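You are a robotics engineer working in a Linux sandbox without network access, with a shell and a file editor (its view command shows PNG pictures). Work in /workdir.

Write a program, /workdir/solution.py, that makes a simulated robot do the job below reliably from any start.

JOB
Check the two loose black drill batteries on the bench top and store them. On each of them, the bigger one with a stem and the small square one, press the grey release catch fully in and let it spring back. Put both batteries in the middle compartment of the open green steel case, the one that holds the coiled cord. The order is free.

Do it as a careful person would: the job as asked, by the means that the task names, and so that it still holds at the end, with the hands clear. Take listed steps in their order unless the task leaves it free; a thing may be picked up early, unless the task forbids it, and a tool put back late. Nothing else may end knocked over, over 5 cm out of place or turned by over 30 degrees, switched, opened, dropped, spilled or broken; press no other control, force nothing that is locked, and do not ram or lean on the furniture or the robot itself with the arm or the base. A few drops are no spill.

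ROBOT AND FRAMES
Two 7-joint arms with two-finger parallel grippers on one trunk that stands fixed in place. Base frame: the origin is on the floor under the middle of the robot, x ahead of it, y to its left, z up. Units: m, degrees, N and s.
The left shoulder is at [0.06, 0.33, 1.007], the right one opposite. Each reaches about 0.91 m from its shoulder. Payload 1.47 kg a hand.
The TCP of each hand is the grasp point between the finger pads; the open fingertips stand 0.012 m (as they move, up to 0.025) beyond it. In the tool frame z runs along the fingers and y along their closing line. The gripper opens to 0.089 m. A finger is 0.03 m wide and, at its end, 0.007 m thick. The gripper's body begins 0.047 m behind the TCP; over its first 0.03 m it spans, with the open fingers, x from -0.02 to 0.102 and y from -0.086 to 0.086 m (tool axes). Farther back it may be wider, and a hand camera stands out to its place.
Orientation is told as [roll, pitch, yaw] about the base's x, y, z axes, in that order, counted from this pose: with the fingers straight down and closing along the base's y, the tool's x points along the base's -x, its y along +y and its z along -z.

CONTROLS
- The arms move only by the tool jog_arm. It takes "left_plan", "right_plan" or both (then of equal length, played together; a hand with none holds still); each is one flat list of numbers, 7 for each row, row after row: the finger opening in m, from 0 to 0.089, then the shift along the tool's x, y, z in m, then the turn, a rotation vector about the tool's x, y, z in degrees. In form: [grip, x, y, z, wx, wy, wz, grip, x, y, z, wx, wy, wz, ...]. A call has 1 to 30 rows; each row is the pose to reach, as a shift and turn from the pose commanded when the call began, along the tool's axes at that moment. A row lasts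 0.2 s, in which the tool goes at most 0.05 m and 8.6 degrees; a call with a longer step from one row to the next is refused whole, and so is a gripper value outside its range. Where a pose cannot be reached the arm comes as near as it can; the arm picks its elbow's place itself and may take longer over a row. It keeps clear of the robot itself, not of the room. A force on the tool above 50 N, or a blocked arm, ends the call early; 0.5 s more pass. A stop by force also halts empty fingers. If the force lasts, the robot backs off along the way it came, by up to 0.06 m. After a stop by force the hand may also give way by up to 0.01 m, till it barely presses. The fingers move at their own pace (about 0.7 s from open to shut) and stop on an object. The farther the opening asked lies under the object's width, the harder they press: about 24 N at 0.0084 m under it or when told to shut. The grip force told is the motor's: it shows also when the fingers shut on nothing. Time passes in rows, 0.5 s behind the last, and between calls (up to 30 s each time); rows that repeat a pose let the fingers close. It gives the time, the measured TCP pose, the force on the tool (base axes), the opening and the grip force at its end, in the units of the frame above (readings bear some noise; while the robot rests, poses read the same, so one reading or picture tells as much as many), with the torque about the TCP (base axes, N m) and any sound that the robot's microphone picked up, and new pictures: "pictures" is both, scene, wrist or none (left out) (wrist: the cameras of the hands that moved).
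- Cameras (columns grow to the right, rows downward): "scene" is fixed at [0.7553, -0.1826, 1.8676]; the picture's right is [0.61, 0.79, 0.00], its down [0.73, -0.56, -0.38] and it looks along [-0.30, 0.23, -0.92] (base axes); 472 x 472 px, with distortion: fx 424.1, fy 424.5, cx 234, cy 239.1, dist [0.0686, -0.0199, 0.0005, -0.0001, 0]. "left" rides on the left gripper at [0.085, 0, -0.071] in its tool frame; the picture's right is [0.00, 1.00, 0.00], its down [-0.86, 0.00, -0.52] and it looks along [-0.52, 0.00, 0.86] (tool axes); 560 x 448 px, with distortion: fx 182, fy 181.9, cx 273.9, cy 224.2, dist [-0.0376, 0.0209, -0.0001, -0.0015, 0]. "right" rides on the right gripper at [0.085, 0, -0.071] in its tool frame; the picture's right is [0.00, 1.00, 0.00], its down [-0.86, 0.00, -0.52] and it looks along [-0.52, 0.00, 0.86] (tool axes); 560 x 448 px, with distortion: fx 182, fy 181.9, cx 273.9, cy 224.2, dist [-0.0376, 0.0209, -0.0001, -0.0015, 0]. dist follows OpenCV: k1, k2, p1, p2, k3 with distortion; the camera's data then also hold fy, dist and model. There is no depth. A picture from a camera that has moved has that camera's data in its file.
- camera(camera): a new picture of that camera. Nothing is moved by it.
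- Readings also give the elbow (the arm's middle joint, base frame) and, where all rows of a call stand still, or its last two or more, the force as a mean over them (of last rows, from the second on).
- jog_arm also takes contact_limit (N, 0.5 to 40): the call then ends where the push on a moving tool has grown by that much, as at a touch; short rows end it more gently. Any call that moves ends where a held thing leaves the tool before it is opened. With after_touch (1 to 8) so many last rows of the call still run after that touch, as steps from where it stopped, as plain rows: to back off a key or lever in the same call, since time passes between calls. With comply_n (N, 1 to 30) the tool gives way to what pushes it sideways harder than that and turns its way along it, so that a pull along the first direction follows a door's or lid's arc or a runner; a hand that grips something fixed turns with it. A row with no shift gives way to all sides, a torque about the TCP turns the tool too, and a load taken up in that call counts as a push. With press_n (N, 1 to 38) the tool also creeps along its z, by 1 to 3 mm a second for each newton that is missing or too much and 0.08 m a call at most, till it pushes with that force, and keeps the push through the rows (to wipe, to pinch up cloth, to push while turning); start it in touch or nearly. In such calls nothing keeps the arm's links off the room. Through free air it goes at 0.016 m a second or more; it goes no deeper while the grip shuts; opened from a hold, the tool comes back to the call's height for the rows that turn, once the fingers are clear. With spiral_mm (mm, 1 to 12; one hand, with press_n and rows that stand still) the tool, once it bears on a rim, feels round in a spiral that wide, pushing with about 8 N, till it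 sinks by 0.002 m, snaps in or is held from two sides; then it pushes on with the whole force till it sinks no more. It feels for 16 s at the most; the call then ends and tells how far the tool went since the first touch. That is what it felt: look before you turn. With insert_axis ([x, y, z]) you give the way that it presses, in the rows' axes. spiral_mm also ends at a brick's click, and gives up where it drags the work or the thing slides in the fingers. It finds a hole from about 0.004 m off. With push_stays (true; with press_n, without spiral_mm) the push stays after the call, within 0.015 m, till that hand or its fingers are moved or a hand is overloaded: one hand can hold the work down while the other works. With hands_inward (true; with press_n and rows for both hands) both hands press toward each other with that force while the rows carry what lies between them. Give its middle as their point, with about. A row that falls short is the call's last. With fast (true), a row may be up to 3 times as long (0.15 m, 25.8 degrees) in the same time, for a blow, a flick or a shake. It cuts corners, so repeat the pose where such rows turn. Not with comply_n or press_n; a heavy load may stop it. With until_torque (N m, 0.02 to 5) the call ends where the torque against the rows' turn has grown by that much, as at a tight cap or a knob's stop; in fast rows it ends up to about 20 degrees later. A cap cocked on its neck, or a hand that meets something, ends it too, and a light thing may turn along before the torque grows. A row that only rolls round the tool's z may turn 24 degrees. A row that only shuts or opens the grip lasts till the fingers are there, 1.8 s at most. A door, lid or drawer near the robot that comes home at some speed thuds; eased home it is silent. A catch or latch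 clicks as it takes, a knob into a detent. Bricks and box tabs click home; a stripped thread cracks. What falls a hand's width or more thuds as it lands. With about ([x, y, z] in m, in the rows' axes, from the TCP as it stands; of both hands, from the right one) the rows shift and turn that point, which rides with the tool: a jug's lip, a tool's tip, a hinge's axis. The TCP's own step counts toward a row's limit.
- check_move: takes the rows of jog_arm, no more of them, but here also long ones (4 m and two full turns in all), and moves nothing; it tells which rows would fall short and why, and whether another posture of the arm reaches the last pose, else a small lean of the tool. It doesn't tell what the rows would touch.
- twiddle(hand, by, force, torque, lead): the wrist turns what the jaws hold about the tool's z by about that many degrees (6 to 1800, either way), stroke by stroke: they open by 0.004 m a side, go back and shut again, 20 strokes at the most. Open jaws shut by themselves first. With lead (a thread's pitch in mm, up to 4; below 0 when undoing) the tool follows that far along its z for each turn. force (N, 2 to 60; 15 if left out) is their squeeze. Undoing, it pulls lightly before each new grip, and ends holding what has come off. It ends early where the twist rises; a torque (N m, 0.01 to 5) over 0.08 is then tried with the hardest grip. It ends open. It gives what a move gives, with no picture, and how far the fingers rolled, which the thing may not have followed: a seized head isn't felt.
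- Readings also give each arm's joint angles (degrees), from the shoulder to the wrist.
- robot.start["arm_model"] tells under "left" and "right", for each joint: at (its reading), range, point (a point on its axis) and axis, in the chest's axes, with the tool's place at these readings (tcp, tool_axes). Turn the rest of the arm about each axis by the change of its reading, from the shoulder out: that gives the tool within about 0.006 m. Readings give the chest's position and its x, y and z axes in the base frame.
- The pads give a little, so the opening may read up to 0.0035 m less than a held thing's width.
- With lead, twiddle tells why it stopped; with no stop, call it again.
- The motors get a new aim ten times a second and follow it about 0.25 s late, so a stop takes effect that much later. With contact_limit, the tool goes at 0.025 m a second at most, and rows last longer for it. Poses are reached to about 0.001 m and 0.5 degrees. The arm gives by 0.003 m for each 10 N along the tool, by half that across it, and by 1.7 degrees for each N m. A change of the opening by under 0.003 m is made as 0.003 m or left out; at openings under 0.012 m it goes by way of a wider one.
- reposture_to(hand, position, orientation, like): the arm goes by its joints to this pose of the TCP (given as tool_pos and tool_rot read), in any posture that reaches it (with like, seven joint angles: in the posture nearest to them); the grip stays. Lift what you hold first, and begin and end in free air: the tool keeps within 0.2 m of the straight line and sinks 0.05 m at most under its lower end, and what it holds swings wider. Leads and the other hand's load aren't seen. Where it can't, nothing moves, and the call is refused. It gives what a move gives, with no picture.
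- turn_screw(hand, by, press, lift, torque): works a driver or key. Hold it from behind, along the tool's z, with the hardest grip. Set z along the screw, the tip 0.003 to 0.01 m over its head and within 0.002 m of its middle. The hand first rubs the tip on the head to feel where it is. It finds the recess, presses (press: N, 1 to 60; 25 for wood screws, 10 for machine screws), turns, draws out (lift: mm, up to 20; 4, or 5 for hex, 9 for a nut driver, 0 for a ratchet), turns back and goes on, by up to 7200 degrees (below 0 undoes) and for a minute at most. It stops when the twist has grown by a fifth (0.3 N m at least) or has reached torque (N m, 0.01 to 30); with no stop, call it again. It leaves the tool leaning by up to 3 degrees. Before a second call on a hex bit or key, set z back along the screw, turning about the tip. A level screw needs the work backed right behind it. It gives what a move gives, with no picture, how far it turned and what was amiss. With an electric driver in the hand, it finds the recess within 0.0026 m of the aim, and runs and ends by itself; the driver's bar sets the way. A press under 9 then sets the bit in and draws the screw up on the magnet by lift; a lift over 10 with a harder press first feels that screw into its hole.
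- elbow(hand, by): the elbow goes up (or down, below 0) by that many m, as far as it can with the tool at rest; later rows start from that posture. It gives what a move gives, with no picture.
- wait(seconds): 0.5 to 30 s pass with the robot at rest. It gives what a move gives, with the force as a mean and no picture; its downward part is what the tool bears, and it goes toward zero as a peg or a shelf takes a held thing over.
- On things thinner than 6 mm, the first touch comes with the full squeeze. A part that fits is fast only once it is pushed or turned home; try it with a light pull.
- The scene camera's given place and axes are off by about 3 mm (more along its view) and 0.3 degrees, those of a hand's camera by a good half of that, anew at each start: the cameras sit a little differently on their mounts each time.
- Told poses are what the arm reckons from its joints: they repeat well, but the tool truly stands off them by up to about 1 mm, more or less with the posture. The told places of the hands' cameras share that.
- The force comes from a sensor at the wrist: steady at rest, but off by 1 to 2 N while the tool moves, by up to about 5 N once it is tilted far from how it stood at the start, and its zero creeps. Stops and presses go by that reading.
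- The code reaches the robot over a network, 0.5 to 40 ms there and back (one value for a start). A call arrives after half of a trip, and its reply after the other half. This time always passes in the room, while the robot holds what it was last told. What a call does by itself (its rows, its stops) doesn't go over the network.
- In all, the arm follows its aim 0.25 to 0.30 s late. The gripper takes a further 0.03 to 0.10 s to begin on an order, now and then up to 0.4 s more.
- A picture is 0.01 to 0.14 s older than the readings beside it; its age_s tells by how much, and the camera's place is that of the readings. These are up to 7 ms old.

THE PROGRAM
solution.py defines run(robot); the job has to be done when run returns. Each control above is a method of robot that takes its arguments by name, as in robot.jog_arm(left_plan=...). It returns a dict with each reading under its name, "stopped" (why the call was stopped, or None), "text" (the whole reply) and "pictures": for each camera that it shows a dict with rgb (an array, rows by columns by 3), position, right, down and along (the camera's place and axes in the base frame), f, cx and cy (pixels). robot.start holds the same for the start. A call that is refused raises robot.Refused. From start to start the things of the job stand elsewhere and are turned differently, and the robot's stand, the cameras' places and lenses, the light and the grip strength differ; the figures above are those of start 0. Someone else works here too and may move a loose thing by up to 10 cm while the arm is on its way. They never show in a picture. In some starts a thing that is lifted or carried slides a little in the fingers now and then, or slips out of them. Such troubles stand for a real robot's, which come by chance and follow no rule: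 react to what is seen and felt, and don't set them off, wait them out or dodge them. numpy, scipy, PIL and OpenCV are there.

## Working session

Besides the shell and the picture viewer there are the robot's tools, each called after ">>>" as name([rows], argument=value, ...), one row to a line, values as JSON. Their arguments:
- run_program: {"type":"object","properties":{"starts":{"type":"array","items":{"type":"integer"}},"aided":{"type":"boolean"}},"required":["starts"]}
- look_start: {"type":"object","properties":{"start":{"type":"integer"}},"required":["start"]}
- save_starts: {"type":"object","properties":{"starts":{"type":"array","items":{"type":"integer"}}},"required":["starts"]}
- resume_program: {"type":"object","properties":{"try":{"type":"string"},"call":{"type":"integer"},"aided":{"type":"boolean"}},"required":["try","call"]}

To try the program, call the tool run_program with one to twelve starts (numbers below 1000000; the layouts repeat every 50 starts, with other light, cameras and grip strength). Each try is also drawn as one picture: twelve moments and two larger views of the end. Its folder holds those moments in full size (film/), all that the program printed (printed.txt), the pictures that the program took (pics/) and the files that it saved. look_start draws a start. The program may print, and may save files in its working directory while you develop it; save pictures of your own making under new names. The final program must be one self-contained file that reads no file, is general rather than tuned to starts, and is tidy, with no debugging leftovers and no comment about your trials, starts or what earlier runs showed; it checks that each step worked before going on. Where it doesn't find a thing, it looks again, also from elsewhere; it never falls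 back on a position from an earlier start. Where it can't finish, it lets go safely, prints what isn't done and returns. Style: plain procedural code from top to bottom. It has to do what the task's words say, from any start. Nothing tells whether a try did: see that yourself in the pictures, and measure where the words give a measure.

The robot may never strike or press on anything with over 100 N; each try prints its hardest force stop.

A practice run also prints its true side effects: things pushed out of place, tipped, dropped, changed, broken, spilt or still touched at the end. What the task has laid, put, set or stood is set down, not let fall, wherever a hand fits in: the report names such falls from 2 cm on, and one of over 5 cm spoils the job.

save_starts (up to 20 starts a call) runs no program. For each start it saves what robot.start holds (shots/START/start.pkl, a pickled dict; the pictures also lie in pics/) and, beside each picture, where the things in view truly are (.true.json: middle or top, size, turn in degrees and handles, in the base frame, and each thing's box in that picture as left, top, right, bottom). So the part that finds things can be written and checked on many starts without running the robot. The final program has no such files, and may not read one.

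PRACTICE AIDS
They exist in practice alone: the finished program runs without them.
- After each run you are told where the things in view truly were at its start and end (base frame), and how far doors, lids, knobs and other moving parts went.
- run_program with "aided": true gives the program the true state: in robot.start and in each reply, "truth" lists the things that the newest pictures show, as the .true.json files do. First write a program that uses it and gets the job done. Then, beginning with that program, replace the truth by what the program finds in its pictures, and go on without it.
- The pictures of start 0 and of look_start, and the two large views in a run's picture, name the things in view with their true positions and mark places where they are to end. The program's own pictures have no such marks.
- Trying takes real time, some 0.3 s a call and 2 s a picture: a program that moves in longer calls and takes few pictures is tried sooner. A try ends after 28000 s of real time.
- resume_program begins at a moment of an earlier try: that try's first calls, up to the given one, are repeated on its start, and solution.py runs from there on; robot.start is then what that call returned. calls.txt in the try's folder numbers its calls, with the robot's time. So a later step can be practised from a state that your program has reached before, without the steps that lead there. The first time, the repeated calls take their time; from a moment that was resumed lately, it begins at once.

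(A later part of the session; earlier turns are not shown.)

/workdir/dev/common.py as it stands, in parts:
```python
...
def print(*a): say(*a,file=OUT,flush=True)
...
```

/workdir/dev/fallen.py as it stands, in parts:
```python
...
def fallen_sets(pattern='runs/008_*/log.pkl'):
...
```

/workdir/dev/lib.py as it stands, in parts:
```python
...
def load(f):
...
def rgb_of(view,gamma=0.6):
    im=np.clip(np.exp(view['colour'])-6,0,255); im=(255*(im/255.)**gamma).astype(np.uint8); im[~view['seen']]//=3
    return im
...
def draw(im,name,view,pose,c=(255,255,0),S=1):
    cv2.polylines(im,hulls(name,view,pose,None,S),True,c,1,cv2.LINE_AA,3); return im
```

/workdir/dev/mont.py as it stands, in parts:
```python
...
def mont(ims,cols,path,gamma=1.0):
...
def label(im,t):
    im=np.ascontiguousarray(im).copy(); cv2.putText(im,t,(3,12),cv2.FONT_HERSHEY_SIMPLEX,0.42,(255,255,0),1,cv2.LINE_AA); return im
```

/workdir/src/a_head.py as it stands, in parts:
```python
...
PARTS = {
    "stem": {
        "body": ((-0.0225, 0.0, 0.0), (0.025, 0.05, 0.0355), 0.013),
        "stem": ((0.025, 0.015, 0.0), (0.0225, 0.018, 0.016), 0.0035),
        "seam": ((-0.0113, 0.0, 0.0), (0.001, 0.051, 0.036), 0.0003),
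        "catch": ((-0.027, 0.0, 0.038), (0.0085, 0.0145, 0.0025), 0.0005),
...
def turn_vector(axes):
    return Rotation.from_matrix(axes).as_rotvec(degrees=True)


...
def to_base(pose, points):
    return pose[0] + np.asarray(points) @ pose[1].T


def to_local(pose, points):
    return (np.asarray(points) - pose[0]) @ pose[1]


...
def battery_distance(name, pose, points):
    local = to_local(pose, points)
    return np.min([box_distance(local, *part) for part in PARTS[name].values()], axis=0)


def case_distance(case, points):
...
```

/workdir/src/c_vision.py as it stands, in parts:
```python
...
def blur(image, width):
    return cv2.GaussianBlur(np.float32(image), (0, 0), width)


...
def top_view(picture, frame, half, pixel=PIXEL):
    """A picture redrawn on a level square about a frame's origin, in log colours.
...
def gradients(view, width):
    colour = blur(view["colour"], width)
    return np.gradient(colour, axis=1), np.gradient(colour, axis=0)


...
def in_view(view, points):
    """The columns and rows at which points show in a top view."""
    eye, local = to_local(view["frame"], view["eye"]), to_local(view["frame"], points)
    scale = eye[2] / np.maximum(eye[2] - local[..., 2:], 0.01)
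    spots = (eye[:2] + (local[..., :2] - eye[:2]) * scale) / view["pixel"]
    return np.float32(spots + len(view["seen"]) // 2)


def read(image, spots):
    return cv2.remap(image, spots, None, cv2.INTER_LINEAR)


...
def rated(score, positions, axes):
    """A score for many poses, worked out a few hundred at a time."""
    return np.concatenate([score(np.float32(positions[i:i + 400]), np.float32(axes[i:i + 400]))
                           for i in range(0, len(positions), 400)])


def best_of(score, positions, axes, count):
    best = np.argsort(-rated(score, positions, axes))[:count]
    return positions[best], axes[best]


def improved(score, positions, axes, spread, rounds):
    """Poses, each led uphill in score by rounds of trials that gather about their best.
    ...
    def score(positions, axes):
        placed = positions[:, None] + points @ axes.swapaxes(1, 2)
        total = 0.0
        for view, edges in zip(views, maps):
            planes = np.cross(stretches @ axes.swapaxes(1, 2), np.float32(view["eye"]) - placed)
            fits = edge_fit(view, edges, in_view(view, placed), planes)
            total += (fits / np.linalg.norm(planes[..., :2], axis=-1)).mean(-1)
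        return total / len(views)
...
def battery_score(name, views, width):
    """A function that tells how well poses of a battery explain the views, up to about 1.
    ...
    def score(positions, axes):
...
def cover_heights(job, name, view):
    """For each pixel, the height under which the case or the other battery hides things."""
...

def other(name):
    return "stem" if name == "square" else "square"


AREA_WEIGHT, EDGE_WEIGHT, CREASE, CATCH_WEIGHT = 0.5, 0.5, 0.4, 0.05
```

```bash
cd /workdir && cat dev/aided1.py; echo ------; cat dev/common.py; echo ------; cat dev/gather.py
```

```text
import pickle, time
LOG=[]
SQX=0.028
OUT=open('log.txt','w')
say=print
def print(*a): say(*a,file=OUT,flush=True)
def show(job,hand,tag):
    r=job['reply']; h=hand
    print(tag,r['time'],r[h+'_tool_pos'],r[h+'_tool_rot'],'F',r[h+'_wrist_force'],'T',r[h+'_wrist_torque'],'w',r[h+'_width'],r[h+'_finger_force'],(r['stopped'] or '')[:75],[l for l in r['text'].split('\n') if not l.startswith(('left_','right_','chest','time','right joints','left joints','stopped'))])
def true_pose(t):
    return t
def snap(job,hand,tag):
    r=job['robot'].camera(camera=hand)
    for x in r.get('truth') or []: job['T'][x['name']]=x
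    LOG.append(dict(tag=tag,hand=hand,pic=r['pictures'][hand],truth=dict(job['T']),seen=[x['name'] for x in r.get('truth') or []],reply={k:v for k,v in job['reply'].items() if k not in('pictures','truth','arm_model')}))
    T=job['T']
    for n in ['stem','square']:
        t=T[n+' battery']; old=job['poses'].get(n)
        job['poses'][n]=(np.array(t['centre']),turn(UP*(t['yaw']+(90 if n=='stem' else 0))))
        if old and not tag.startswith(('held','set')) and np.linalg.norm(old[0]-job['poses'][n][0])>0.008: print('  ',tag,n,'now',t['centre'],t['yaw'],t['tilt'],t['foot_top_z'])
    t=T['steel case middle bay']; job['case']=(np.array(t['top']),turn(UP*(t['yaw']+90)))
def view_pose(job,hand,point,height):
    arm=job['arms'][hand]
    out=outward(arm,point)
    for k in range(30):
        axes=leant(arm,point,turn(UP*(heading(out)+180))@FINGERS_DOWN,15+min(k,15)*1.5)
        tool=point+UP*height-out*0.005*k-axes@HAND_CAMERA,axes
        if posture(arm,tool) is not None: return tool
def look(job,hand,name):
    travel(job,hand,view_pose(job,hand,job['poses'][name][0],0.2)); snap(job,hand,'look '+name)
def press_stem(job):
    hand='right'
    look(job,hand,'stem')
    set_grip(job,hand,0.0)
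    for k in range(3):
        tool=plan_fingertip_press(job,hand); was=job['poses']['stem'][0]
        travel(job,hand,shifted(tool,UP*0.02)); snap(job,hand,'pre press')
        if np.linalg.norm(was-job['poses']['stem'][0])<0.002: break
    move(job,hand,shifted(tool,UP*0.005)); show(job,hand,'above')
    print('plan z',tool[0])
    move(job,hand,shifted(tool,-UP*0.008),step=0.001,touch=2); show(job,hand,'touch')
    n=0
    while reading(job,hand,'wrist_force')[2]<19 and n<8:
        nudge(job,hand,-UP*0.003); n+=1; show(job,hand,'press')
    snap(job,hand,'pressed'); print(job['T']['stem battery catch']['now'])
    nudge(job,hand,UP*(0.003*n+0.004)); show(job,hand,'up')
    move(job,hand,shifted(tool,-UP*0.008),step=0.001,touch=2); show(job,hand,'touch')
    move(job,hand,shifted(tool,UP*0.03)); snap(job,hand,'after press')
def press_square(job):
    hand='right'
    set_grip(job,hand,OPEN)
    look(job,hand,'square')
    for k in range(3):
        tool=plan_squeeze(job,hand); was=job['poses']['square'][0]
        travel(job,hand,shifted(tool,UP*0.035)); snap(job,hand,'pre squeeze')
        if np.linalg.norm(was-job['poses']['square'][0])<0.002: break
    settle(job,hand,shifted(tool,UP*0.024))
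    move(job,hand,tool,step=0.003,touch=3); show(job,hand,'down')
    for g in [0.0]:
        set_grip(job,hand,g); show(job,hand,'g%.3f'%g)
    snap(job,hand,'squeezed'); print(job['T']['square battery catch']['now'])
    set_grip(job,hand,0.0845); show(job,hand,'half'); print(job['robot'].camera(camera=hand) and 0)
    set_grip(job,hand,OPEN)
    move(job,hand,shifted(tool,UP*0.035)); snap(job,hand,'after squeeze')
def transfer(job,name,plan):
    hand=plan['hand']
    look(job,hand,name)
    for k in range(3):
        plan=plan_carry(job,[hand],name,False) or plan_carry(job,[hand],name,True); was=job['poses'][name][0]
        tool,width,opening,place=[plan[k] for k in('tool','width','opening','place')]
        job['grip'][hand]=opening
        travel(job,hand,within_reach(job['arms'][hand],shifted(tool,UP*0.055))); snap(job,hand,'pre grasp '+name)
        if np.linalg.norm(was-job['poses'][name][0])<0.003: break
    battery=job['poses'][name]
    move(job,hand,shifted(tool,UP*0.04))
    move(job,hand,tool,step=0.005,touch=5); show(job,hand,'down')
    job['width']=set_grip(job,hand,0.0); show(job,hand,'grip')
    there=carried(tool,battery,place)
    held=carried(battery,tool,(np.zeros(3),np.eye(3)))
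    move(job,hand,shifted(tool,UP*0.015),step=0.008); show(job,hand,'lifted'); snap(job,hand,'held '+name)
    path=carry_path(job,hand,name,held,there)
    move(job,hand,*path,step=0.035); show(job,hand,'over'); snap(job,hand,'held over '+name)
    h=tool_pose(job,hand)[0][2]-there[0][2]
    if h>0.05: move(job,hand,shifted(there,UP*h),shifted(there,UP*0.04),step=0.02)
    move(job,hand,shifted(there,-UP*0.012),step=0.004,touch=8); show(job,hand,'set'); print('  above plan',(tool_pose(job,hand)[0]-there[0]).round(4))
    for k in range(4):
        if reading(job,hand,'wrist_force')[2]>1: break
        nudge(job,hand,-UP*0.003); show(job,hand,'seat')
    snap(job,hand,'set '+name)
    set_grip(job,hand,width+0.008 if plan['into_case'] else opening); show(job,hand,'released')
    move(job,hand,shifted(tool_pose(job,hand),UP*0.04),step=0.01); snap(job,hand,'released '+name)
    rise(job,hand,1.0); set_grip(job,hand,OPEN)
    return plan['into_case']
def summary(job):
    T=job['T']
    for n in ['stem','square']:
        t=T[n+' battery']; say(n,to_local(job['case'],job['poses'][n][0]).round(3),t['yaw'],t['tilt'],t['foot_top_z'],end='; ')
    t=T.get('box charger plug')
    if t: say('plug',t['yaw'],t['tilt'],t['foot_top_z'])
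def run(robot):
    job=dict(robot=robot,reply=robot.start,grip=dict(left=OPEN,right=OPEN),poses={},arms={h:arm_model(robot.start,h) for h in('left','right')},T={x['name']:x for x in robot.start['truth']})
    try:
        reposture(job,'left'); reposture(job,'right')
        snap(job,'left','survey'); snap(job,'right','survey'); snap(job,'scene','survey')
        travel(job,'left',view_pose(job,'left',job['case'][0],0.3)); snap(job,'left','case')
        press_square(job); press_stem(job)
        todo=['stem','square']
        for k in range(5):
            if not todo: break
            name,plan=next((n,p) for st in (False,True) for n in todo for p in [plan_carry(job,HANDS,n,st)] if p)
            say(name,plan['hand'],plan['into_case'],end=' | ')
            if transfer(job,name,plan): todo.remove(name)
        travel(job,'left',view_pose(job,'left',job['case'][0],0.3)); snap(job,'left','final')
        park(job,'left'); snap(job,'scene','final')
        summary(job)
    except Exception as e:
        import traceback; print('FAIL',traceback.format_exc()[-900:]); say('FAIL',str(e)[:70],job['reply']['time'],[to_local(job['case'],tool_pose(job,h)[0]).round(3) for h in HANDS])
        for h in ('left','right'): show(job,h,h)
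        job['reply']=robot.wait(seconds=1.5)
        for c in ('left','right','scene'): snap(job,c,'fail')
        for h in HANDS: job['grip'][h]=OPEN; park(job,h)
        for c in ('left','right','scene'): snap(job,c,'fail2')
        summary(job)
    pickle.dump(LOG,open('log.pkl','wb'))
------
import pickle, time
from scipy.optimize import least_squares
LOG=[]
SQX=0.028
OUT=open('log.txt','w')
say=print
def print(*a): say(*a,file=OUT,flush=True)
def show(job,hand,tag):
    r=job['reply']; h=hand
    print(tag,r['time'],r[h+'_tool_pos'],r[h+'_tool_rot'],'F',r[h+'_wrist_force'],'T',r[h+'_wrist_torque'],'w',r[h+'_width'],r[h+'_finger_force'],(r['stopped'] or '')[:75])
HINGE={'stem':(0,-1.,0),'square':(0,1.,0)}
CATCH={'stem':np.array([-0.027,0,0.035]),'square':np.array([-0.0397,0,0.018])}
def true_pose(T,n,fresh=True):
    t=T[n+' battery']; c=np.array(t['centre']); k=T.get(n+' battery catch')
    up=turn(UP*(t['yaw']+(90 if n=='stem' else 0)))
    if not k or not fresh: return c,up
    if np.linalg.norm(up@CATCH[n]-(np.array(k['centre'])-c))<0.0025: return c,up
    R=Rotation.align_vectors([np.array(k['axis']),unit(np.array(k['centre'])-c)],[np.array(HINGE[n]),unit(CATCH[n])],weights=[1,0.5])[0].as_matrix()
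    return c,R
def snap(job,hand,tag):
    r=job['robot'].camera(camera=hand)
    for x in r.get('truth') or []: job['T'][x['name']]=x
    T=job['T']
    for n in ['stem','square']: job['poses'][n]=true_pose(T,n)
    t=T['steel case middle bay']; job['case']=(np.array(t['top']),turn(UP*(t['yaw']+90)))
    LOG.append(dict(tag=tag,hand=hand,pic=r['pictures'][hand],truth=dict(job['T']),poses=dict(job['poses']),case=job['case'],seen=[x['name'] for x in r.get('truth') or []],reply={k:v for k,v in job['reply'].items() if k not in('pictures','truth','arm_model')}))
def view_pose(job,hand,point,height):
    arm=job['arms'][hand]
    out=outward(arm,point)
    for k in range(30):
        axes=leant(arm,point,turn(UP*(heading(out)+180))@FINGERS_DOWN,15+min(k,15)*1.5)
        tool=point+UP*height-out*0.005*k-axes@HAND_CAMERA,axes
        if posture(arm,tool) is not None: return tool
def look(job,hand,name):
    travel(job,hand,view_pose(job,hand,job['poses'][name][0],0.2)); snap(job,hand,'look '+name)
def new_job(robot):
    return dict(robot=robot,reply=robot.start,grip=dict(left=OPEN,right=OPEN),poses={},arms={h:arm_model(robot.start,h) for h in('left','right')},T={x['name']:x for x in robot.start['truth']})
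------
def case_views(job,case,tag):
    for k,p in enumerate([(-0.02,0.02),(0.06,-0.1),(-0.04,-0.16),(-0.13,-0.08)]):
        travel(job,'left',view_pose(job,'left',to_base(case,(*p,0)),0.28)); snap(job,'left',f'{tag} {k}')
    park(job,'left'); snap(job,'scene',tag)
def inhand(job,hand,name,held,tag):
    snap(job,hand,tag+' '+name)
    now=carried(job['poses'][name],tool_pose(job,hand),(np.zeros(3),np.eye(3)))
    d=(now[0]-held[0])*1000; r=turn_vector(now[1]@held[1].T)
    show(job,hand,f'  {tag} {name} d {d.round(0)} r {r.round(0)}')
    if np.abs(d).max()>4 or np.abs(r).max()>5: say(name,tag,d.round(0),r.round(0),end=';')
def pick(job,name,hand):
    look(job,hand,name)
    for k in range(3):
        tool,width,opening=next(g for lean in leans_up_to(40,6) for g in grasps(job,hand,name,*lean)); was=job['poses'][name][0]
        job['grip'][hand]=opening
        travel(job,hand,within_reach(job['arms'][hand],shifted(tool,UP*0.055))); snap(job,hand,'pre grasp '+name)
        if np.linalg.norm(was-job['poses'][name][0])<0.003: break
    battery=job['poses'][name]
    move(job,hand,shifted(tool,UP*0.04))
    move(job,hand,tool,step=0.005,touch=5)
    job['width']=set_grip(job,hand,0.0); show(job,hand,'grip')
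    snap(job,hand,'gripped '+name)
    return tool,carried(job['poses'][name],tool_pose(job,hand),(np.zeros(3),np.eye(3)))
def run(robot):
    job=new_job(robot); rs=np.random.RandomState(int(abs(robot.start['left_tool_pos'][0])*1e4+abs(robot.start['right_tool_pos'][1])*1e5))
    try:
        reposture(job,'left'); reposture(job,'right')
        for h in HANDS:
            p=rest_pose(h); snap(job,h,'rest')
            move(job,h,(p[0]+[0.06,0,0.02],turn([0,-15,0])@p[1])); snap(job,h,'survey'); park(job,h)
        case=job['case']
        case_views(job,case,'ref')
        hand='right'; arm=job['arms'][hand]
        for n,name in enumerate(['stem','square','stem','square']):
            if to_local(job['case'],job['poses'][name][0])[1]>-0.2: continue
            try:
                tool,held=pick(job,name,hand); t0=job['reply']['time']
            except StopIteration:
                say('nograsp',name,end=';'); continue
            try:
                up=within_reach(arm,shifted(tool,UP*0.125))
                move(job,hand,up,step=0.03); inhand(job,hand,name,held,'up')
                if n<2:
                    move(job,hand,within_reach(arm,shifted(up,np.array([-0.02,-0.1,0])))); inhand(job,hand,name,held,'away')
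                    move(job,hand,up,shifted(tool,UP*0.04)); inhand(job,hand,name,held,'back')
                    move(job,hand,shifted(tool,-UP*0.01),step=0.004,touch=8)
                    set_grip(job,hand,OPEN); rise(job,hand,1.0); continue
                y=rs.uniform(-0.24,-0.0) if rs.rand()<0.8 else -0.33
                spot=to_base(case,(rs.uniform(-0.04,0.02),y,0)); spot[2]=up[0][2]
                yaw=lean_and_yaw(arm,up)[3]; yaw=np.clip(yaw+rs.uniform(-60,60),120,290)
                move(job,hand,within_reach(arm,(spot,turn(UP*yaw)@FINGERS_DOWN))); inhand(job,hand,name,held,'over')
                job['grip'][hand]=OPEN
                job['reply']=robot.jog_arm(right_plan=[v for k in range(3) for v in (OPEN,0,0,0,0,0,0)])
            except RuntimeError as e:
                say('SLIP' if 'left the' in str(e) else str(e)[:40],n,name,'dt',round(job['reply']['time']-t0,1),'moved',(tool_pose(job,hand)[0]-tool[0]).round(2),end=';')
                job['reply']=robot.wait(seconds=1); snap(job,hand,'slipped '+name)
            set_grip(job,hand,OPEN); rise(job,hand,1.08); snap(job,hand,'dropped '+name)
            p=job['poses'][name]; loc=to_local(job['case'],p[0])
            say(name,'at',loc.round(3),'up',p[1][2].round(1),end=';')
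            if loc[2]<-0.1: continue
            if loc[1]>-0.21: case_views(job,case,'fallen '+name)
            else:
                for k,d in enumerate([(0,0,0),(-0.07,0.05,0),(-0.02,-0.08,0)]):
                    travel(job,hand,view_pose(job,hand,p[0]+d,0.22)); snap(job,hand,f'bench {name} {k}')
    except Exception as e:
        import traceback; print('FAIL',traceback.format_exc()[-900:]); say('FAIL',str(e)[:70])
    pickle.dump(LOG,open('log.pkl','wb'))
```

```bash
cd /workdir && for f in lib fallen tlog tp tbench tcase mont; do echo "--- $f"; cat dev/$f.py; done; ls runs; ls runs/008_start6
```

```text
--- lib
import sys,glob,time; sys.path.insert(0,'dev'); sys.path.insert(0,'.')
from mont import *
for f in ['a_head','b_arm','c_vision']: exec(open(f'src/{f}.py').read())
exec(open('dev/tp.py').read())
def load(f):
    L=pickle.load(open(f,'rb'))
    for e in L:
        e['run']=f.split('/')[1]
        p=e['pic']; h=e['hand']
        p['free']=np.ones(p['rgb'].shape[:2],np.uint8) if h=='scene' else free_of_hand(p,tool_pose(e,h),e['reply'][h+'_width'])
        T=e['truth']; e['poses']={n:true_pose(T,n) for n in PARTS}
        e['sure']={n:n+' battery catch' in e['seen'] and n+' battery' in e['seen'] for n in PARTS}
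        t=T['steel case middle bay']; e['case']=(np.array(t['top']),turn(UP*(t['yaw']+90)))
    return L
def rgb_of(view,gamma=0.6):
    im=np.clip(np.exp(view['colour'])-6,0,255); im=(255*(im/255.)**gamma).astype(np.uint8); im[~view['seen']]//=3
    return im
def hulls(name,view,pose,parts=None,S=1):
    out=[]
    sph=np.array([unit(np.array(v,float)) for v in itertools.product((-1,-.5,0,.5,1),repeat=3) if max(map(abs,v))==1])
    for k,(m,h,r) in PARTS[name].items():
        if parts and k not in parts: continue
        P=(m+CORNERS*(np.array(h)-r))[:,None]+r*sph
        out.append(cv2.convexHull(np.int32((in_view(view,to_base(pose,P.reshape(-1,3)))*S+(S-1)/2)*8)))
    return out
def mask(name,view,pose,parts=None):
    m=np.zeros(view['seen'].shape,np.uint8)
    for h in hulls(name,view,pose,parts): cv2.fillConvexPoly(m,h,1,cv2.LINE_8,3)
    return m>0
def draw(im,name,view,pose,c=(255,255,0),S=1):
    cv2.polylines(im,hulls(name,view,pose,None,S),True,c,1,cv2.LINE_AA,3); return im
--- fallen
exec(open('dev/lib.py').read())
def fallen_sets(pattern='runs/008_*/log.pkl'):
    out=[]
    for f in sorted(glob.glob(pattern)):
        L=load(f); refs=[e for e in L if e['tag'].startswith('ref ')]
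        for i,e in enumerate(L):
            if e['tag'].startswith('fallen') and e['tag'].endswith(' 0'):
                es=L[i:i+4]; n=e['tag'].split()[1]
                out.append(dict(run=e['run'],name=n,es=es,refs=refs,poses=es[-1]['poses'],case=e['case'],sure={m:any(x['sure'][m] for x in es) for m in PARTS}))
    return out
--- tlog
exec(open('dev/fallen.py').read())
from scipy.optimize import minimize
S=fallen_sets()
def feats(v,r):
    seen=v['seen']&r['seen']
    gain=np.median((v['colour']-r['colour'])[seen],0)
    d=blur(v['colour']-r['colour']-gain,1.8); R,G,B=np.moveaxis(d,-1,0); l=d.mean(-1)
    gv=np.stack(gradients(v,1.3),-1).mean(2); gr=np.stack(gradients(r,1.3),-1).mean(2)
    vv,rr,vr=[blur((a*b).sum(-1),2.5) for a,b in((gv,gv),(gr,gr),(gv,gr))]
    C=blur(v['colour'],1.8); cr,cg,cb=np.moveaxis(C,-1,0)
    Rr=blur(r['colour'],1.8); rr_,rg_,rb_=np.moveaxis(Rr,-1,0)
    t=np.tanh
    F={'bluer':t((B-R)/0.12),'lessgreen':t((R+B-2*G)/0.12),'lighter':t(np.maximum(l,0)/0.3),'darker':t(np.maximum(-l,0)/0.3),'verydark':t(np.maximum(-l-0.5,0)/0.5),
       'kept':vr/(0.5*(vv+rr)+0.0006),'lost':(rr-vr)/(vv+rr+0.0006),'new':(vv-vr)/(vv+rr+0.0006),'chroma':t(np.hypot(B-R,R+B-2*G)/0.12),
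       'curgreen':t((2*cg-cr-cb-np.median((2*cg-cr-cb)[seen]))/0.12),'curwarm':t((cr-cb-np.median((cr-cb)[seen]))/0.2),'curlight':t((C.mean(-1)-np.median(C.mean(-1)[seen]))/0.7),'one':np.ones_like(l)}
    return F,seen
X=[];Y=[];V=[]
for s in S:
    for e,r in zip(s['es'],s['refs']):
        fr=lambda e:(to_base(e['case'],(0,-0.06,0.05)),e['case'][1])
        v=top_view(e['pic'],fr(e),0.17); rv=top_view(r['pic'],fr(r),0.17); F,seen=feats(v,rv)
        m=np.zeros(seen.shape,bool)
        for n in PARTS:
            if to_local(s['case'],s['poses'][n][0])[1]>-0.21:
                v['cover']=cover_heights(dict(case=e['case'],poses={}),n,v); m|=mask(n,v,s['poses'][n],['body','stem'])
                seen&=~(mask(n,v,s['poses'][n])&(v['cover']>s['poses'][n][0][2]+0.015))
        loc=to_local(e['case'],v['points']); seen&=(loc[...,1]>-0.2)&(loc[...,0]>-0.11)
        m8=np.uint8(m); fg=(cv2.erode(m8,np.ones((5,5)))>0)&seen; near=(cv2.dilate(m8,np.ones((51,51)))>0); bg=(cv2.dilate(m8,np.ones((5,5)))==0)&seen
        A=np.dstack(list(F.values())); V.append((v,A,s))
        for sel,y,st in((fg,1,10),(bg&near,0,14),(bg&~near,0,150)): X.append(A[sel][::st]); Y+=[y]*len(X[-1])
X=np.vstack(X).astype(float);Y=np.array(Y); K=list(F)
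def fit(cols):
    Z=X[:,[K.index(c) for c in cols]]
    def f(w):
        z=Z@w; return np.mean(np.logaddexp(0,z)-Y*z), Z.T@(1/(1+np.exp(-z))-Y)/len(Y)
    r=minimize(f,np.zeros(len(cols)),jac=True); return r.x,r.fun,np.mean((Z@r.x>0)==Y)
print(Y.mean())
cols=['one']
while len(cols)<len(K):
    c=min((c for c in K if c not in cols),key=lambda c:fit(cols+[c])[1]); cols.append(c); w,l,a=fit(cols); print(c,round(l,3),round(a,3),w.round(1) if len(cols) in(5,6,7,8) else '')
    if len(cols)==7: W=(list(cols),w)
ims=[]
for i in range(1,len(V),5):
    v,A,s=V[i]; z=A[...,[K.index(c) for c in W[0]]]@W[1]
    ims+=[rgb_of(v)[10:300,40:300],np.uint8(127+127*np.tanh(z/2))[10:300,40:300]]
mont(ims,6,'pics/a.png')
--- tp
HINGE={'stem':(0,-1.,0),'square':(0,1.,0)}
CATCH={'stem':np.array([-0.027,0,0.035]),'square':np.array([-0.0397,0,0.018])}
def true_pose(T,n,fresh=True):
    t=T[n+' battery']; c=np.array(t['centre']); k=T.get(n+' battery catch')
    up=turn(UP*(t['yaw']+(90 if n=='stem' else 0)))
    if not k or not fresh: return c,up
    if np.linalg.norm(up@CATCH[n]-(np.array(k['centre'])-c))<0.0025: return c,up
    R=Rotation.align_vectors([np.array(k['axis']),unit(np.array(k['centre'])-c)],[np.array(HINGE[n]),unit(CATCH[n])],weights=[1,0.5])[0].as_matrix()
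    return c,R
--- tbench
exec(open('dev/lib.py').read())
R={}; bad=[]
for f in sorted(glob.glob('runs/00[78]_*/log.pkl')):
    for e in load(f):
        if not e['tag'].startswith(('look','pre ')): continue
        n='stem' if ('stem' in e['tag'] or 'press' in e['tag']) else 'square'; p=e['poses'][n]
        if abs(p[0][2]-0.85-extent(n,p[1],-UP))>0.003 or p[1][2,2]<0.99: continue
        job=dict(case=e['case'],poses=e['poses']); t=time.time()
        v=bench_view(job,n,e['pic'],p[0]+[0.01,-0.01,0],0.13)
        q,s=fit_flat(n,[v],likely_spots([v],0.008),np.eye(3),range(0,360,15))
        d=to_local(p,q[0])*1000; y=turn_vector(q[1]@p[1].T)[2]; 
        R.setdefault((n,e['tag'].split()[0]+e['tag'].split()[1][:2]),[]).append([d[0],d[1],y,s,time.time()-t])
        if np.abs(d).max()>4.5 or abs(y)>4 : bad.append(label(np.hstack([draw(draw(rgb_of(v),n,v,p,(0,255,0)),n,v,q),np.uint8(127+127*v['evidence'])[...,None].repeat(3,2)]),f"{e['run']} {e['tag']} {d[:2].round(0)} {y:.0f} {s:.2f}"))
for k,r in R.items():
    r=np.array(r); print(k,len(r),'med',np.median(r,0).round(2),'mad',(1.48*np.median(np.abs(r-np.median(r,0)),0)).round(2),'min s',r[:,3].min().round(2))
print(len(bad))
if bad: mont(bad[:15],3,'pics/a.png')
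--- tcase
exec(open('dev/lib.py').read())
for f in sorted(glob.glob('runs/008_*/log.pkl')):
    L=load(f); out=[f[5:-8]]
    err=lambda c,e:f"({(c[0][0]-e['case'][0][0])*1000:.1f},{(c[0][1]-e['case'][0][1])*1000:.1f},{heading(c[1][:,0])-heading(e['case'][1][:,0]):.1f})"
    for sel in [[e for e in L if e['tag']=='survey'],[e for e in L if e['tag']=='survey' and e['hand']=='left'],[e for e in L if e['tag']=='ref']]:
        t=time.time(); c,s=search_case([e['pic'] for e in sel]); out+=[err(c,sel[0]),f'{s:.2f}',f'{time.time()-t:.1f}s|']
    for sel in [[e for e in L if e['tag']=='ref 0'],[e for e in L if e['tag'].startswith('ref ')]]:
        t=time.time(); c,s=refine_case([e['pic'] for e in sel],shifted(sel[0]['case'],[0.012,-0.017,0])); out+=[err(c,sel[0]),f'{s:.2f}',f'{time.time()-t:.1f}s|']
    print(*out)
--- mont
import pickle,sys,numpy as np,cv2
def mont(ims,cols,path,gamma=1.0):
    h=max(i.shape[0] for i in ims); w=max(i.shape[1] for i in ims)
    rows=(len(ims)+cols-1)//cols
    M=np.zeros((rows*h,cols*w,3),np.uint8)
    for k,i in enumerate(ims):
        if i.ndim==2: i=np.dstack([i]*3)
        M[k//cols*h:k//cols*h+i.shape[0],k%cols*w:k%cols*w+i.shape[1]]=i
    if gamma!=1: M=(255*(M/255.)**gamma).astype(np.uint8)
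    cv2.imwrite(path,M[...,::-1])
def label(im,t):
    im=np.ascontiguousarray(im).copy(); cv2.putText(im,t,(3,12),cv2.FONT_HERSHEY_SIMPLEX,0.42,(255,255,0),1,cv2.LINE_AA); return im
003_start10
004_start15
005_start7
006_start0
006_start15
006_start4
007_start1
007_start13
007_start14
007_start2
007_start5
007_start8
008_start10
008_start11
008_start12
008_start14
008_start16
008_start17
008_start18
008_start19
008_start20
008_start6
008_start7
008_start9
calls.txt
film
film.png
log.pkl
log.txt
pics
printed.txt
solution.py
```

View /workdir/pics/a.png

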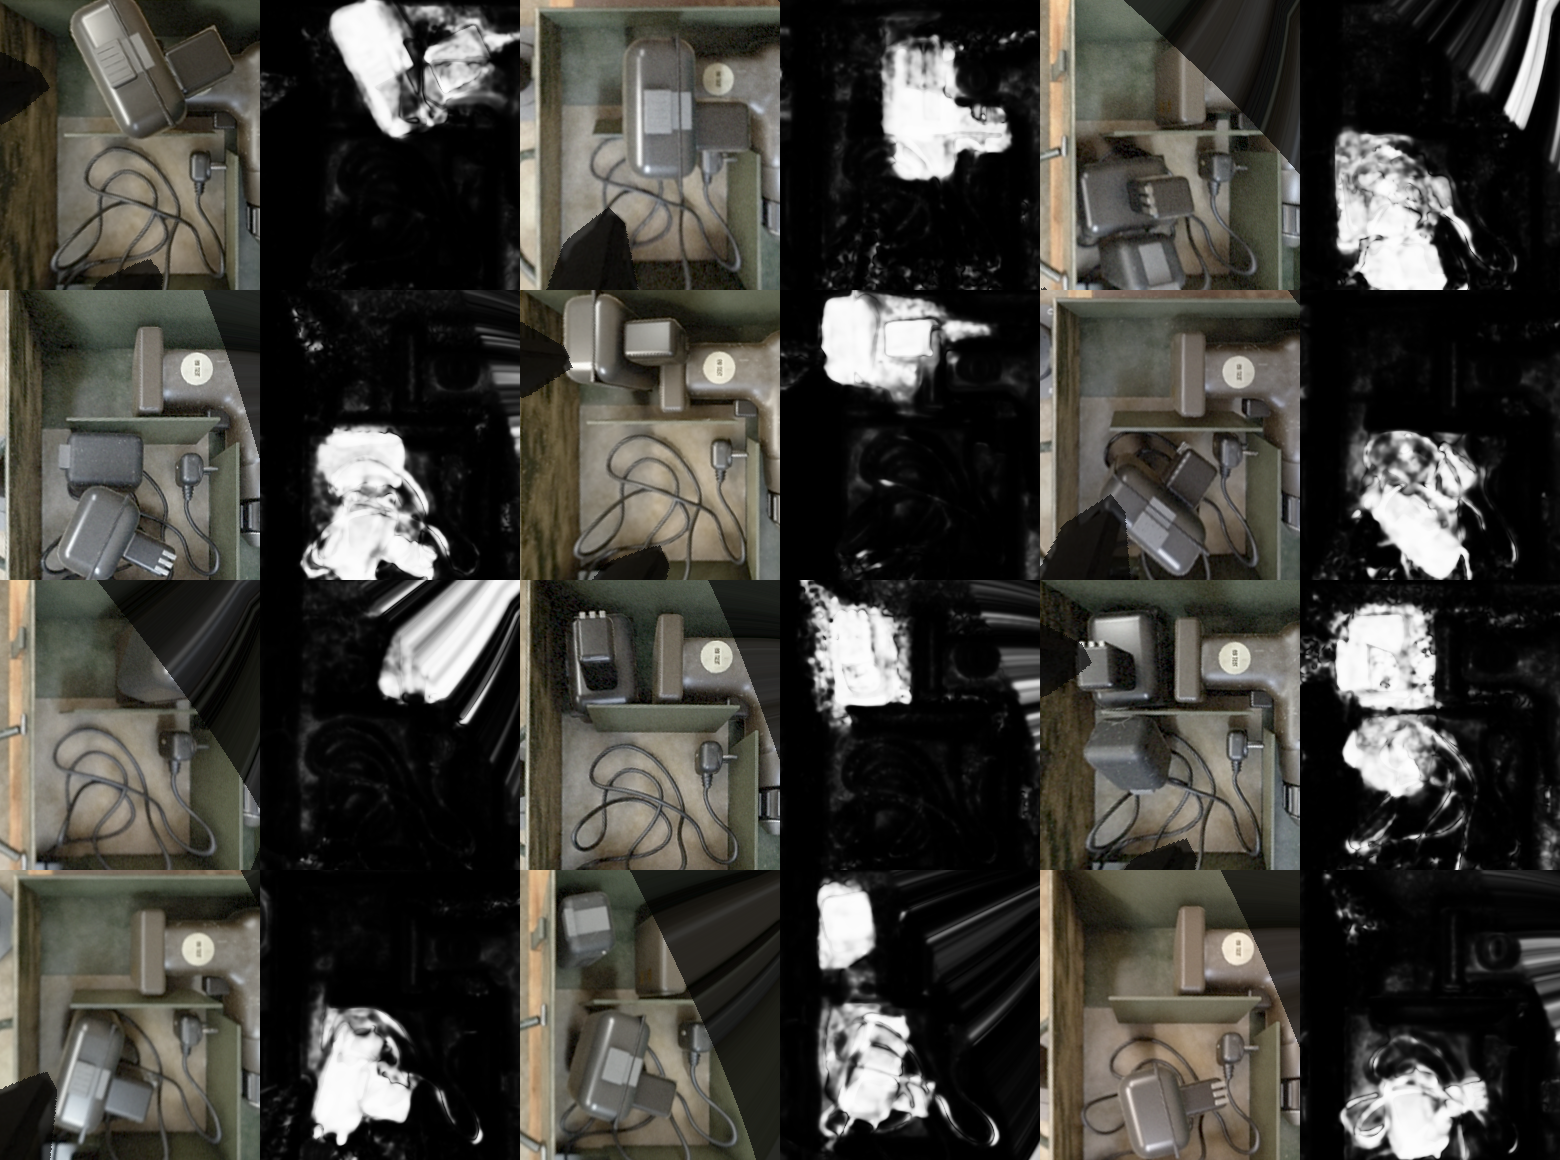

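View /workdir/start0/pics/000_scene.png

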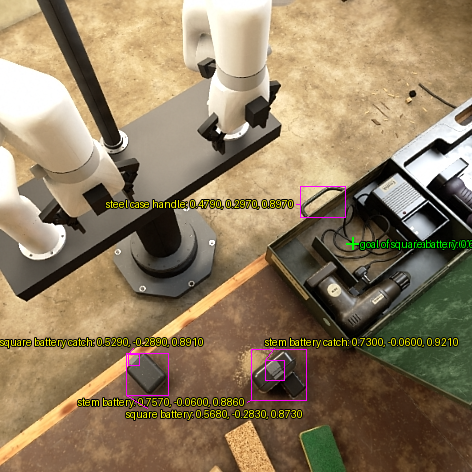

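```bash
cd /workdir && python - <<'E'
s=open('src/c_vision.py').read()
s=s.replace('''def other(name):
    return "stem" if name == "square" else "square"


AREA_WEIGHT''','''def change_evidence(view, before):
    """From -1 to 1 for each pixel: whether something grey has come since an earlier view."""
    seen = view["seen"] & before["seen"]
    change = view["colour"] - before["colour"]
    red, green, blue = np.moveaxis(blur(change - np.median(change[seen], 0), 1.8), -1, 0)
    lighter = (red + green + blue) / 3
    tinted = np.hypot(blue - red, red + blue - 2 * green)
    red, green, blue = np.moveaxis(blur(view["colour"] - np.median(view["colour"][seen], 0), 1.8), -1, 0)
    now, then = (np.stack(gradients(each, 1.3), -1).mean(2) for each in (view, before))
    kept = blur((now * then).sum(-1), 2.5) / (blur((now * now + then * then).sum(-1), 2.5) / 2 + 0.0006)
    odds = (3.1 * np.tanh(tinted / 0.12) + 1.5 * np.tanh(np.maximum(lighter, 0) / 0.3)
            + 1.9 * np.tanh(np.maximum(-lighter - 0.5, 0) / 0.5) - 3.6 * kept
            - 1.8 * np.tanh((red - blue) / 0.2) - 1.3 * np.tanh((2 * green - red - blue) / 0.12) - 2.6)
    return np.float32(np.tanh(odds / 2) * seen)


def case_view(job, name, picture, earlier, earlier_case):
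    """A top view of the case whose evidence is what has changed since the earlier picture."""
    view, before = (top_view(each, (to_base(case, (0.02, -0.04, 0.05)), case[1]), 0.22)
                    for each, case in ((picture, job["case"]), (earlier, earlier_case)))
    view["cover"] = cover_heights(job, name, view)
    view["evidence"] = change_evidence(view, before)
    return view


def likely_middles(views, points, count):
    """Those points in space, some way apart, that most look like a battery from all views."""
    points = np.float32(points)[None]
    total, shown = 0.0, 0.5
    for view in views:
        spots = in_view(view, points)
        visible = points[..., 2] + 0.02 > read(view["cover"], spots)
        total += visible * read(blur(view["evidence"], 0.012 / view["pixel"]), spots)
        shown += visible * read(np.float32(view["seen"]), spots)
    chosen = []
    for point in points[0][np.argsort(-(total / shown)[0])]:
        if all(np.linalg.norm(point - earlier) > 0.018 for earlier in chosen):
            chosen.append(point)
        if len(chosen) == count:
            break
    return np.array(chosen)


AREA_WEIGHT''')
open('src/c_vision.py','w').write(s)
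E
cat > dev/tfall.py <<'E'
exec(open('dev/fallen.py').read())
def other(name): return "stem" if name == "square" else "square"
S=fallen_sets(); pickle.dump(S,open('dev/fallen.pkl','wb'))
for s in S:
    print(s['run'],s['name'],[(n,to_local(s['case'],s['poses'][n][0]).round(3).tolist(),s['poses'][n][1][2].round(1).tolist(),s['sure'][n]) for n in PARTS if to_local(s['case'],s['poses'][n][0])[1]>-0.21], (s['case'][0]-s['refs'][0]['case'][0]).round(3))
E
python dev/tfall.py
```

```text
008_start10 stem [('stem', [0.036, -0.148, 0.095], [0.0, 0.0, 1.0], True)] [0. 0. 0.]
008_start11 stem [('stem', [0.017, -0.125, 0.096], [0.0, 0.0, 1.0], True)] [0. 0. 0.]
008_start11 square [('stem', [-0.045, -0.026, 0.057], [1.0, -0.0, 0.1], True), ('square', [-0.036, 0.041, 0.049], [-0.9, 0.1, 0.4], True)] [0. 0. 0.]
008_start12 stem [('stem', [-0.002, 0.027, 0.06], [0.1, -1.0, -0.1], True)] [0. 0. 0.]
008_start12 square [('stem', [-0.005, 0.029, 0.06], [0.1, -1.0, -0.1], False), ('square', [-0.025, -0.054, 0.028], [0.0, 0.0, 1.0], True)] [0. 0. 0.]
008_start14 stem [('stem', [-0.009, -0.158, 0.058], [0.2, 1.0, -0.0], True)] [0. 0. 0.]
008_start16 stem [('stem', [-0.008, -0.025, 0.044], [-0.2, 0.1, 1.0], True)] [0. 0. 0.]
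008_start17 stem [('stem', [0.034, -0.138, 0.094], [0.0, 0.0, 1.0], True)] [0. 0. 0.]
008_start17 square [('stem', [0.035, -0.034, 0.043], [-0.0, 0.1, 1.0], True), ('square', [-0.038, -0.009, 0.05], [1.0, -0.1, 0.1], True)] [0.    0.017 0.   ]
008_start19 stem [('stem', [-0.049, -0.143, 0.047], [1.0, 0.0, 0.0], True)] [0. 0. 0.]
008_start19 square [('stem', [-0.049, -0.143, 0.047], [1.0, 0.0, 0.0], True), ('square', [-0.034, -0.044, 0.05], [0.7, 0.1, 0.7], True)] [0. 0. 0.]
008_start20 stem [('stem', [-0.023, -0.02, 0.045], [0.0, 0.1, 1.0], True)] [ 0.    -0.001  0.   ]
008_start20 square [('stem', [-0.023, -0.02, 0.045], [0.0, 0.1, 1.0], True), ('square', [-0.069, -0.157, 0.04], [-1.0, -0.0, -0.0], True)] [ 0.    -0.001  0.   ]
008_start7 square [('square', [-0.053, -0.155, 0.028], [-0.0, -1.0, -0.0], True)] [0. 0. 0.]
008_start9 stem [('stem', [0.005, 0.013, 0.059], [0.0, -1.0, -0.1], True)] [0. 0. 0.]
```

```bash
cd /workdir && python - <<'E'
s=open('src/c_vision.py').read()
s=s.replace('''AREA_WEIGHT, EDGE''','''def fit_tumbled(name, views, middles):
    """The best pose for a battery in any orientation near one of the middles, and its score."""
    turns = Rotation.random(NT, random_state=0).as_matrix()
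    bulk = np.array(PARTS[name]["body"][0]) * 0.8
    positions = (middles[:, None] - turns @ bulk).reshape(-1, 3)
    rough, fine = battery_score(name, views, 3.5), battery_score(name, views, 0.8)
    poses = best_of(rough, positions, np.tile(turns, (len(middles), 1, 1)), NK)
    poses = best_of(rough, *improved(rough, *poses, (0.005, 0.005, 0.006, 9, 9, 9), 5), 12)
    poses = best_of(fine, *improved(fine, *poses, (0.002, 0.002, 0.003, 4, 4, 4), 7), 3)
    positions, axes = best_of(fine, *improved(fine, *poses, (0.001, 0.001, 0.002, 2, 2, 2), 7), 1)
    return (positions[0], axes[0]), rated(fine, positions, axes)[0]


NT, NK = 1000, 40
AREA_WEIGHT, EDGE''')
open('src/c_vision.py','w').write(s)
E
cat > dev/tfall.py <<'E'
exec(open('dev/lib.py').read())
def other(name): return "stem" if name == "square" else "square"
S=pickle.load(open('dev/fallen.pkl','rb'))
SYM={'stem':[np.eye(3),np.diag([1,-1,-1.])],'square':[np.eye(3),np.diag([1,-1,-1.]),np.diag([-1,1,-1.]),np.diag([-1,-1,1.])]}
def err(n,p,q):
    m=np.array(PARTS[n]['body'][0]); d=(to_base(q,m)-to_base(p,m))*1000
    a=[np.linalg.norm(turn_vector(q[1]@f@p[1].T)) for f in SYM[n]]
    return d.round(0),round(min(a)),int(np.argmin(a))
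ims=[]
for s in S:
    job=dict(case=s['case'],poses={})
    for n in PARTS:
        p=s['poses'][n]
        if to_local(s['case'],p[0])[1]<-0.21: continue
        t=time.time()
        views=[case_view(job,n,e['pic'],r['pic'],r['case']) for e,r in zip(s['es'],s['refs'])]
        grid=to_base(job['case'],np.mgrid[-0.08:0.15:0.006,-0.2:0.15:0.006,0.025:0.12:0.006].reshape(3,-1).T)
        grid=grid[case_distance(job['case'],grid)>0.012]
        if job['poses'].get(other(n)): grid=grid[battery_distance(other(n),job['poses'][other(n)],grid)>0.015]
        M=likely_middles(views,grid,16)
        q,sc=fit_tumbled(n,views,M)
        f=battery_score(n,views,0.8); tp=improved(f,p[0][None],p[1][None],(0.001,0.001,0.002,2,2,2),7)
        e=err(n,p,q)
        print(s['run'],n,*e,f'{sc:.2f} true {rated(f,*tp)[0]:.2f}',*err(n,p,(tp[0][0],tp[1][0]))[:2],'mid',int(1000*np.linalg.norm(M-to_base(p,np.array(PARTS[n]["body"][0])*0.8),axis=1).min()),f'{time.time()-t:.0f}s',flush=True)
        job['poses'][n]=q
        if np.abs(e[0]).max()>6 or e[1]>8:
            for v in views: ims.append(label(draw(draw(rgb_of(v),n,v,p,(0,255,0)),n,v,q)[50:390,40:340],s['run']+n))
if ims: mont(ims[:20],4,'pics/a.png')
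E
python dev/tfall.py
```

```text
008_start10 stem [ 1. -0.  2.] 1 0 0.96 true 0.95 [ 1. -0.  2.] 1 mid 15 8s
008_start11 stem [ 1. -0. -4.] 3 0 1.02 true 1.02 [ 1. -0. -4.] 3 mid 9 8s
008_start11 stem [10.  8. 10.] 18 0 0.63 true 0.68 [ 1. -1. -4.] 3 mid 18 7s
008_start11 square [ 2. -0. -3.] 2 0 0.75 true 0.75 [ 2. -0. -3.] 2 mid 8 4s
008_start12 stem [-1.  3.  2.] 3 0 0.66 true 0.64 [-1.  3.  2.] 3 mid 21 7s
008_start12 stem [0. 3. 2.] 4 0 0.68 true 0.67 [-0.  3.  2.] 3 mid 23 7s
008_start12 square [-0.  3.  1.] 3 0 0.94 true 0.92 [-0.  2.  1.] 2 mid 12 4s
008_start14 stem [ 2. -2. -2.] 2 0 0.79 true 0.78 [ 2. -1. -1.] 2 mid 8 7s
008_start16 stem [0. 3. 1.] 2 0 0.86 true 0.85 [-0.  2.  1.] 2 mid 11 7s
008_start17 stem [-0. -1. -1.] 1 0 0.94 true 0.94 [-0. -1. -1.] 1 mid 8 7s
008_start17 stem [-1. -1.  0.] 2 0 0.76 true 0.76 [-0. -1.  0.] 1 mid 15 7s
008_start17 square [ 22. -14.  32.] 68 2 0.78 true 0.69 [ 2. -1. -1.] 3 mid 5 4s
008_start19 stem [-2.  1.  1.] 2 0 0.68 true 0.68 [-2.  1.  1.] 2 mid 6 6s
008_start19 stem [-2.  1.  2.] 2 0 0.66 true 0.66 [-2.  0.  2.] 2 mid 13 6s
008_start19 square [-1. -0. -2.] 4 3 0.85 true 0.81 [-2. -2.  0.] 1 mid 8 4s
008_start20 stem [-0.  0. -1.] 1 0 0.84 true 0.84 [-0.  0. -1.] 1 mid 9 7s
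008_start20 stem [ 0. -0. -1.] 1 0 0.83 true 0.83 [ 0. -0. -1.] 1 mid 16 7s
008_start20 square [ 0. -1. -0.] 2 0 0.94 true 0.94 [ 1. -1. -0.] 2 mid 10 4s
008_start7 square [ 4. -2.  0.] 8 3 0.83 true 0.78 [ 4. -1.  2.] 5 mid 5 4s
008_start9 stem [ 2.  2. -1.] 5 0 0.59 true 0.59 [ 2.  2. -1.] 4 mid 15 7s
```

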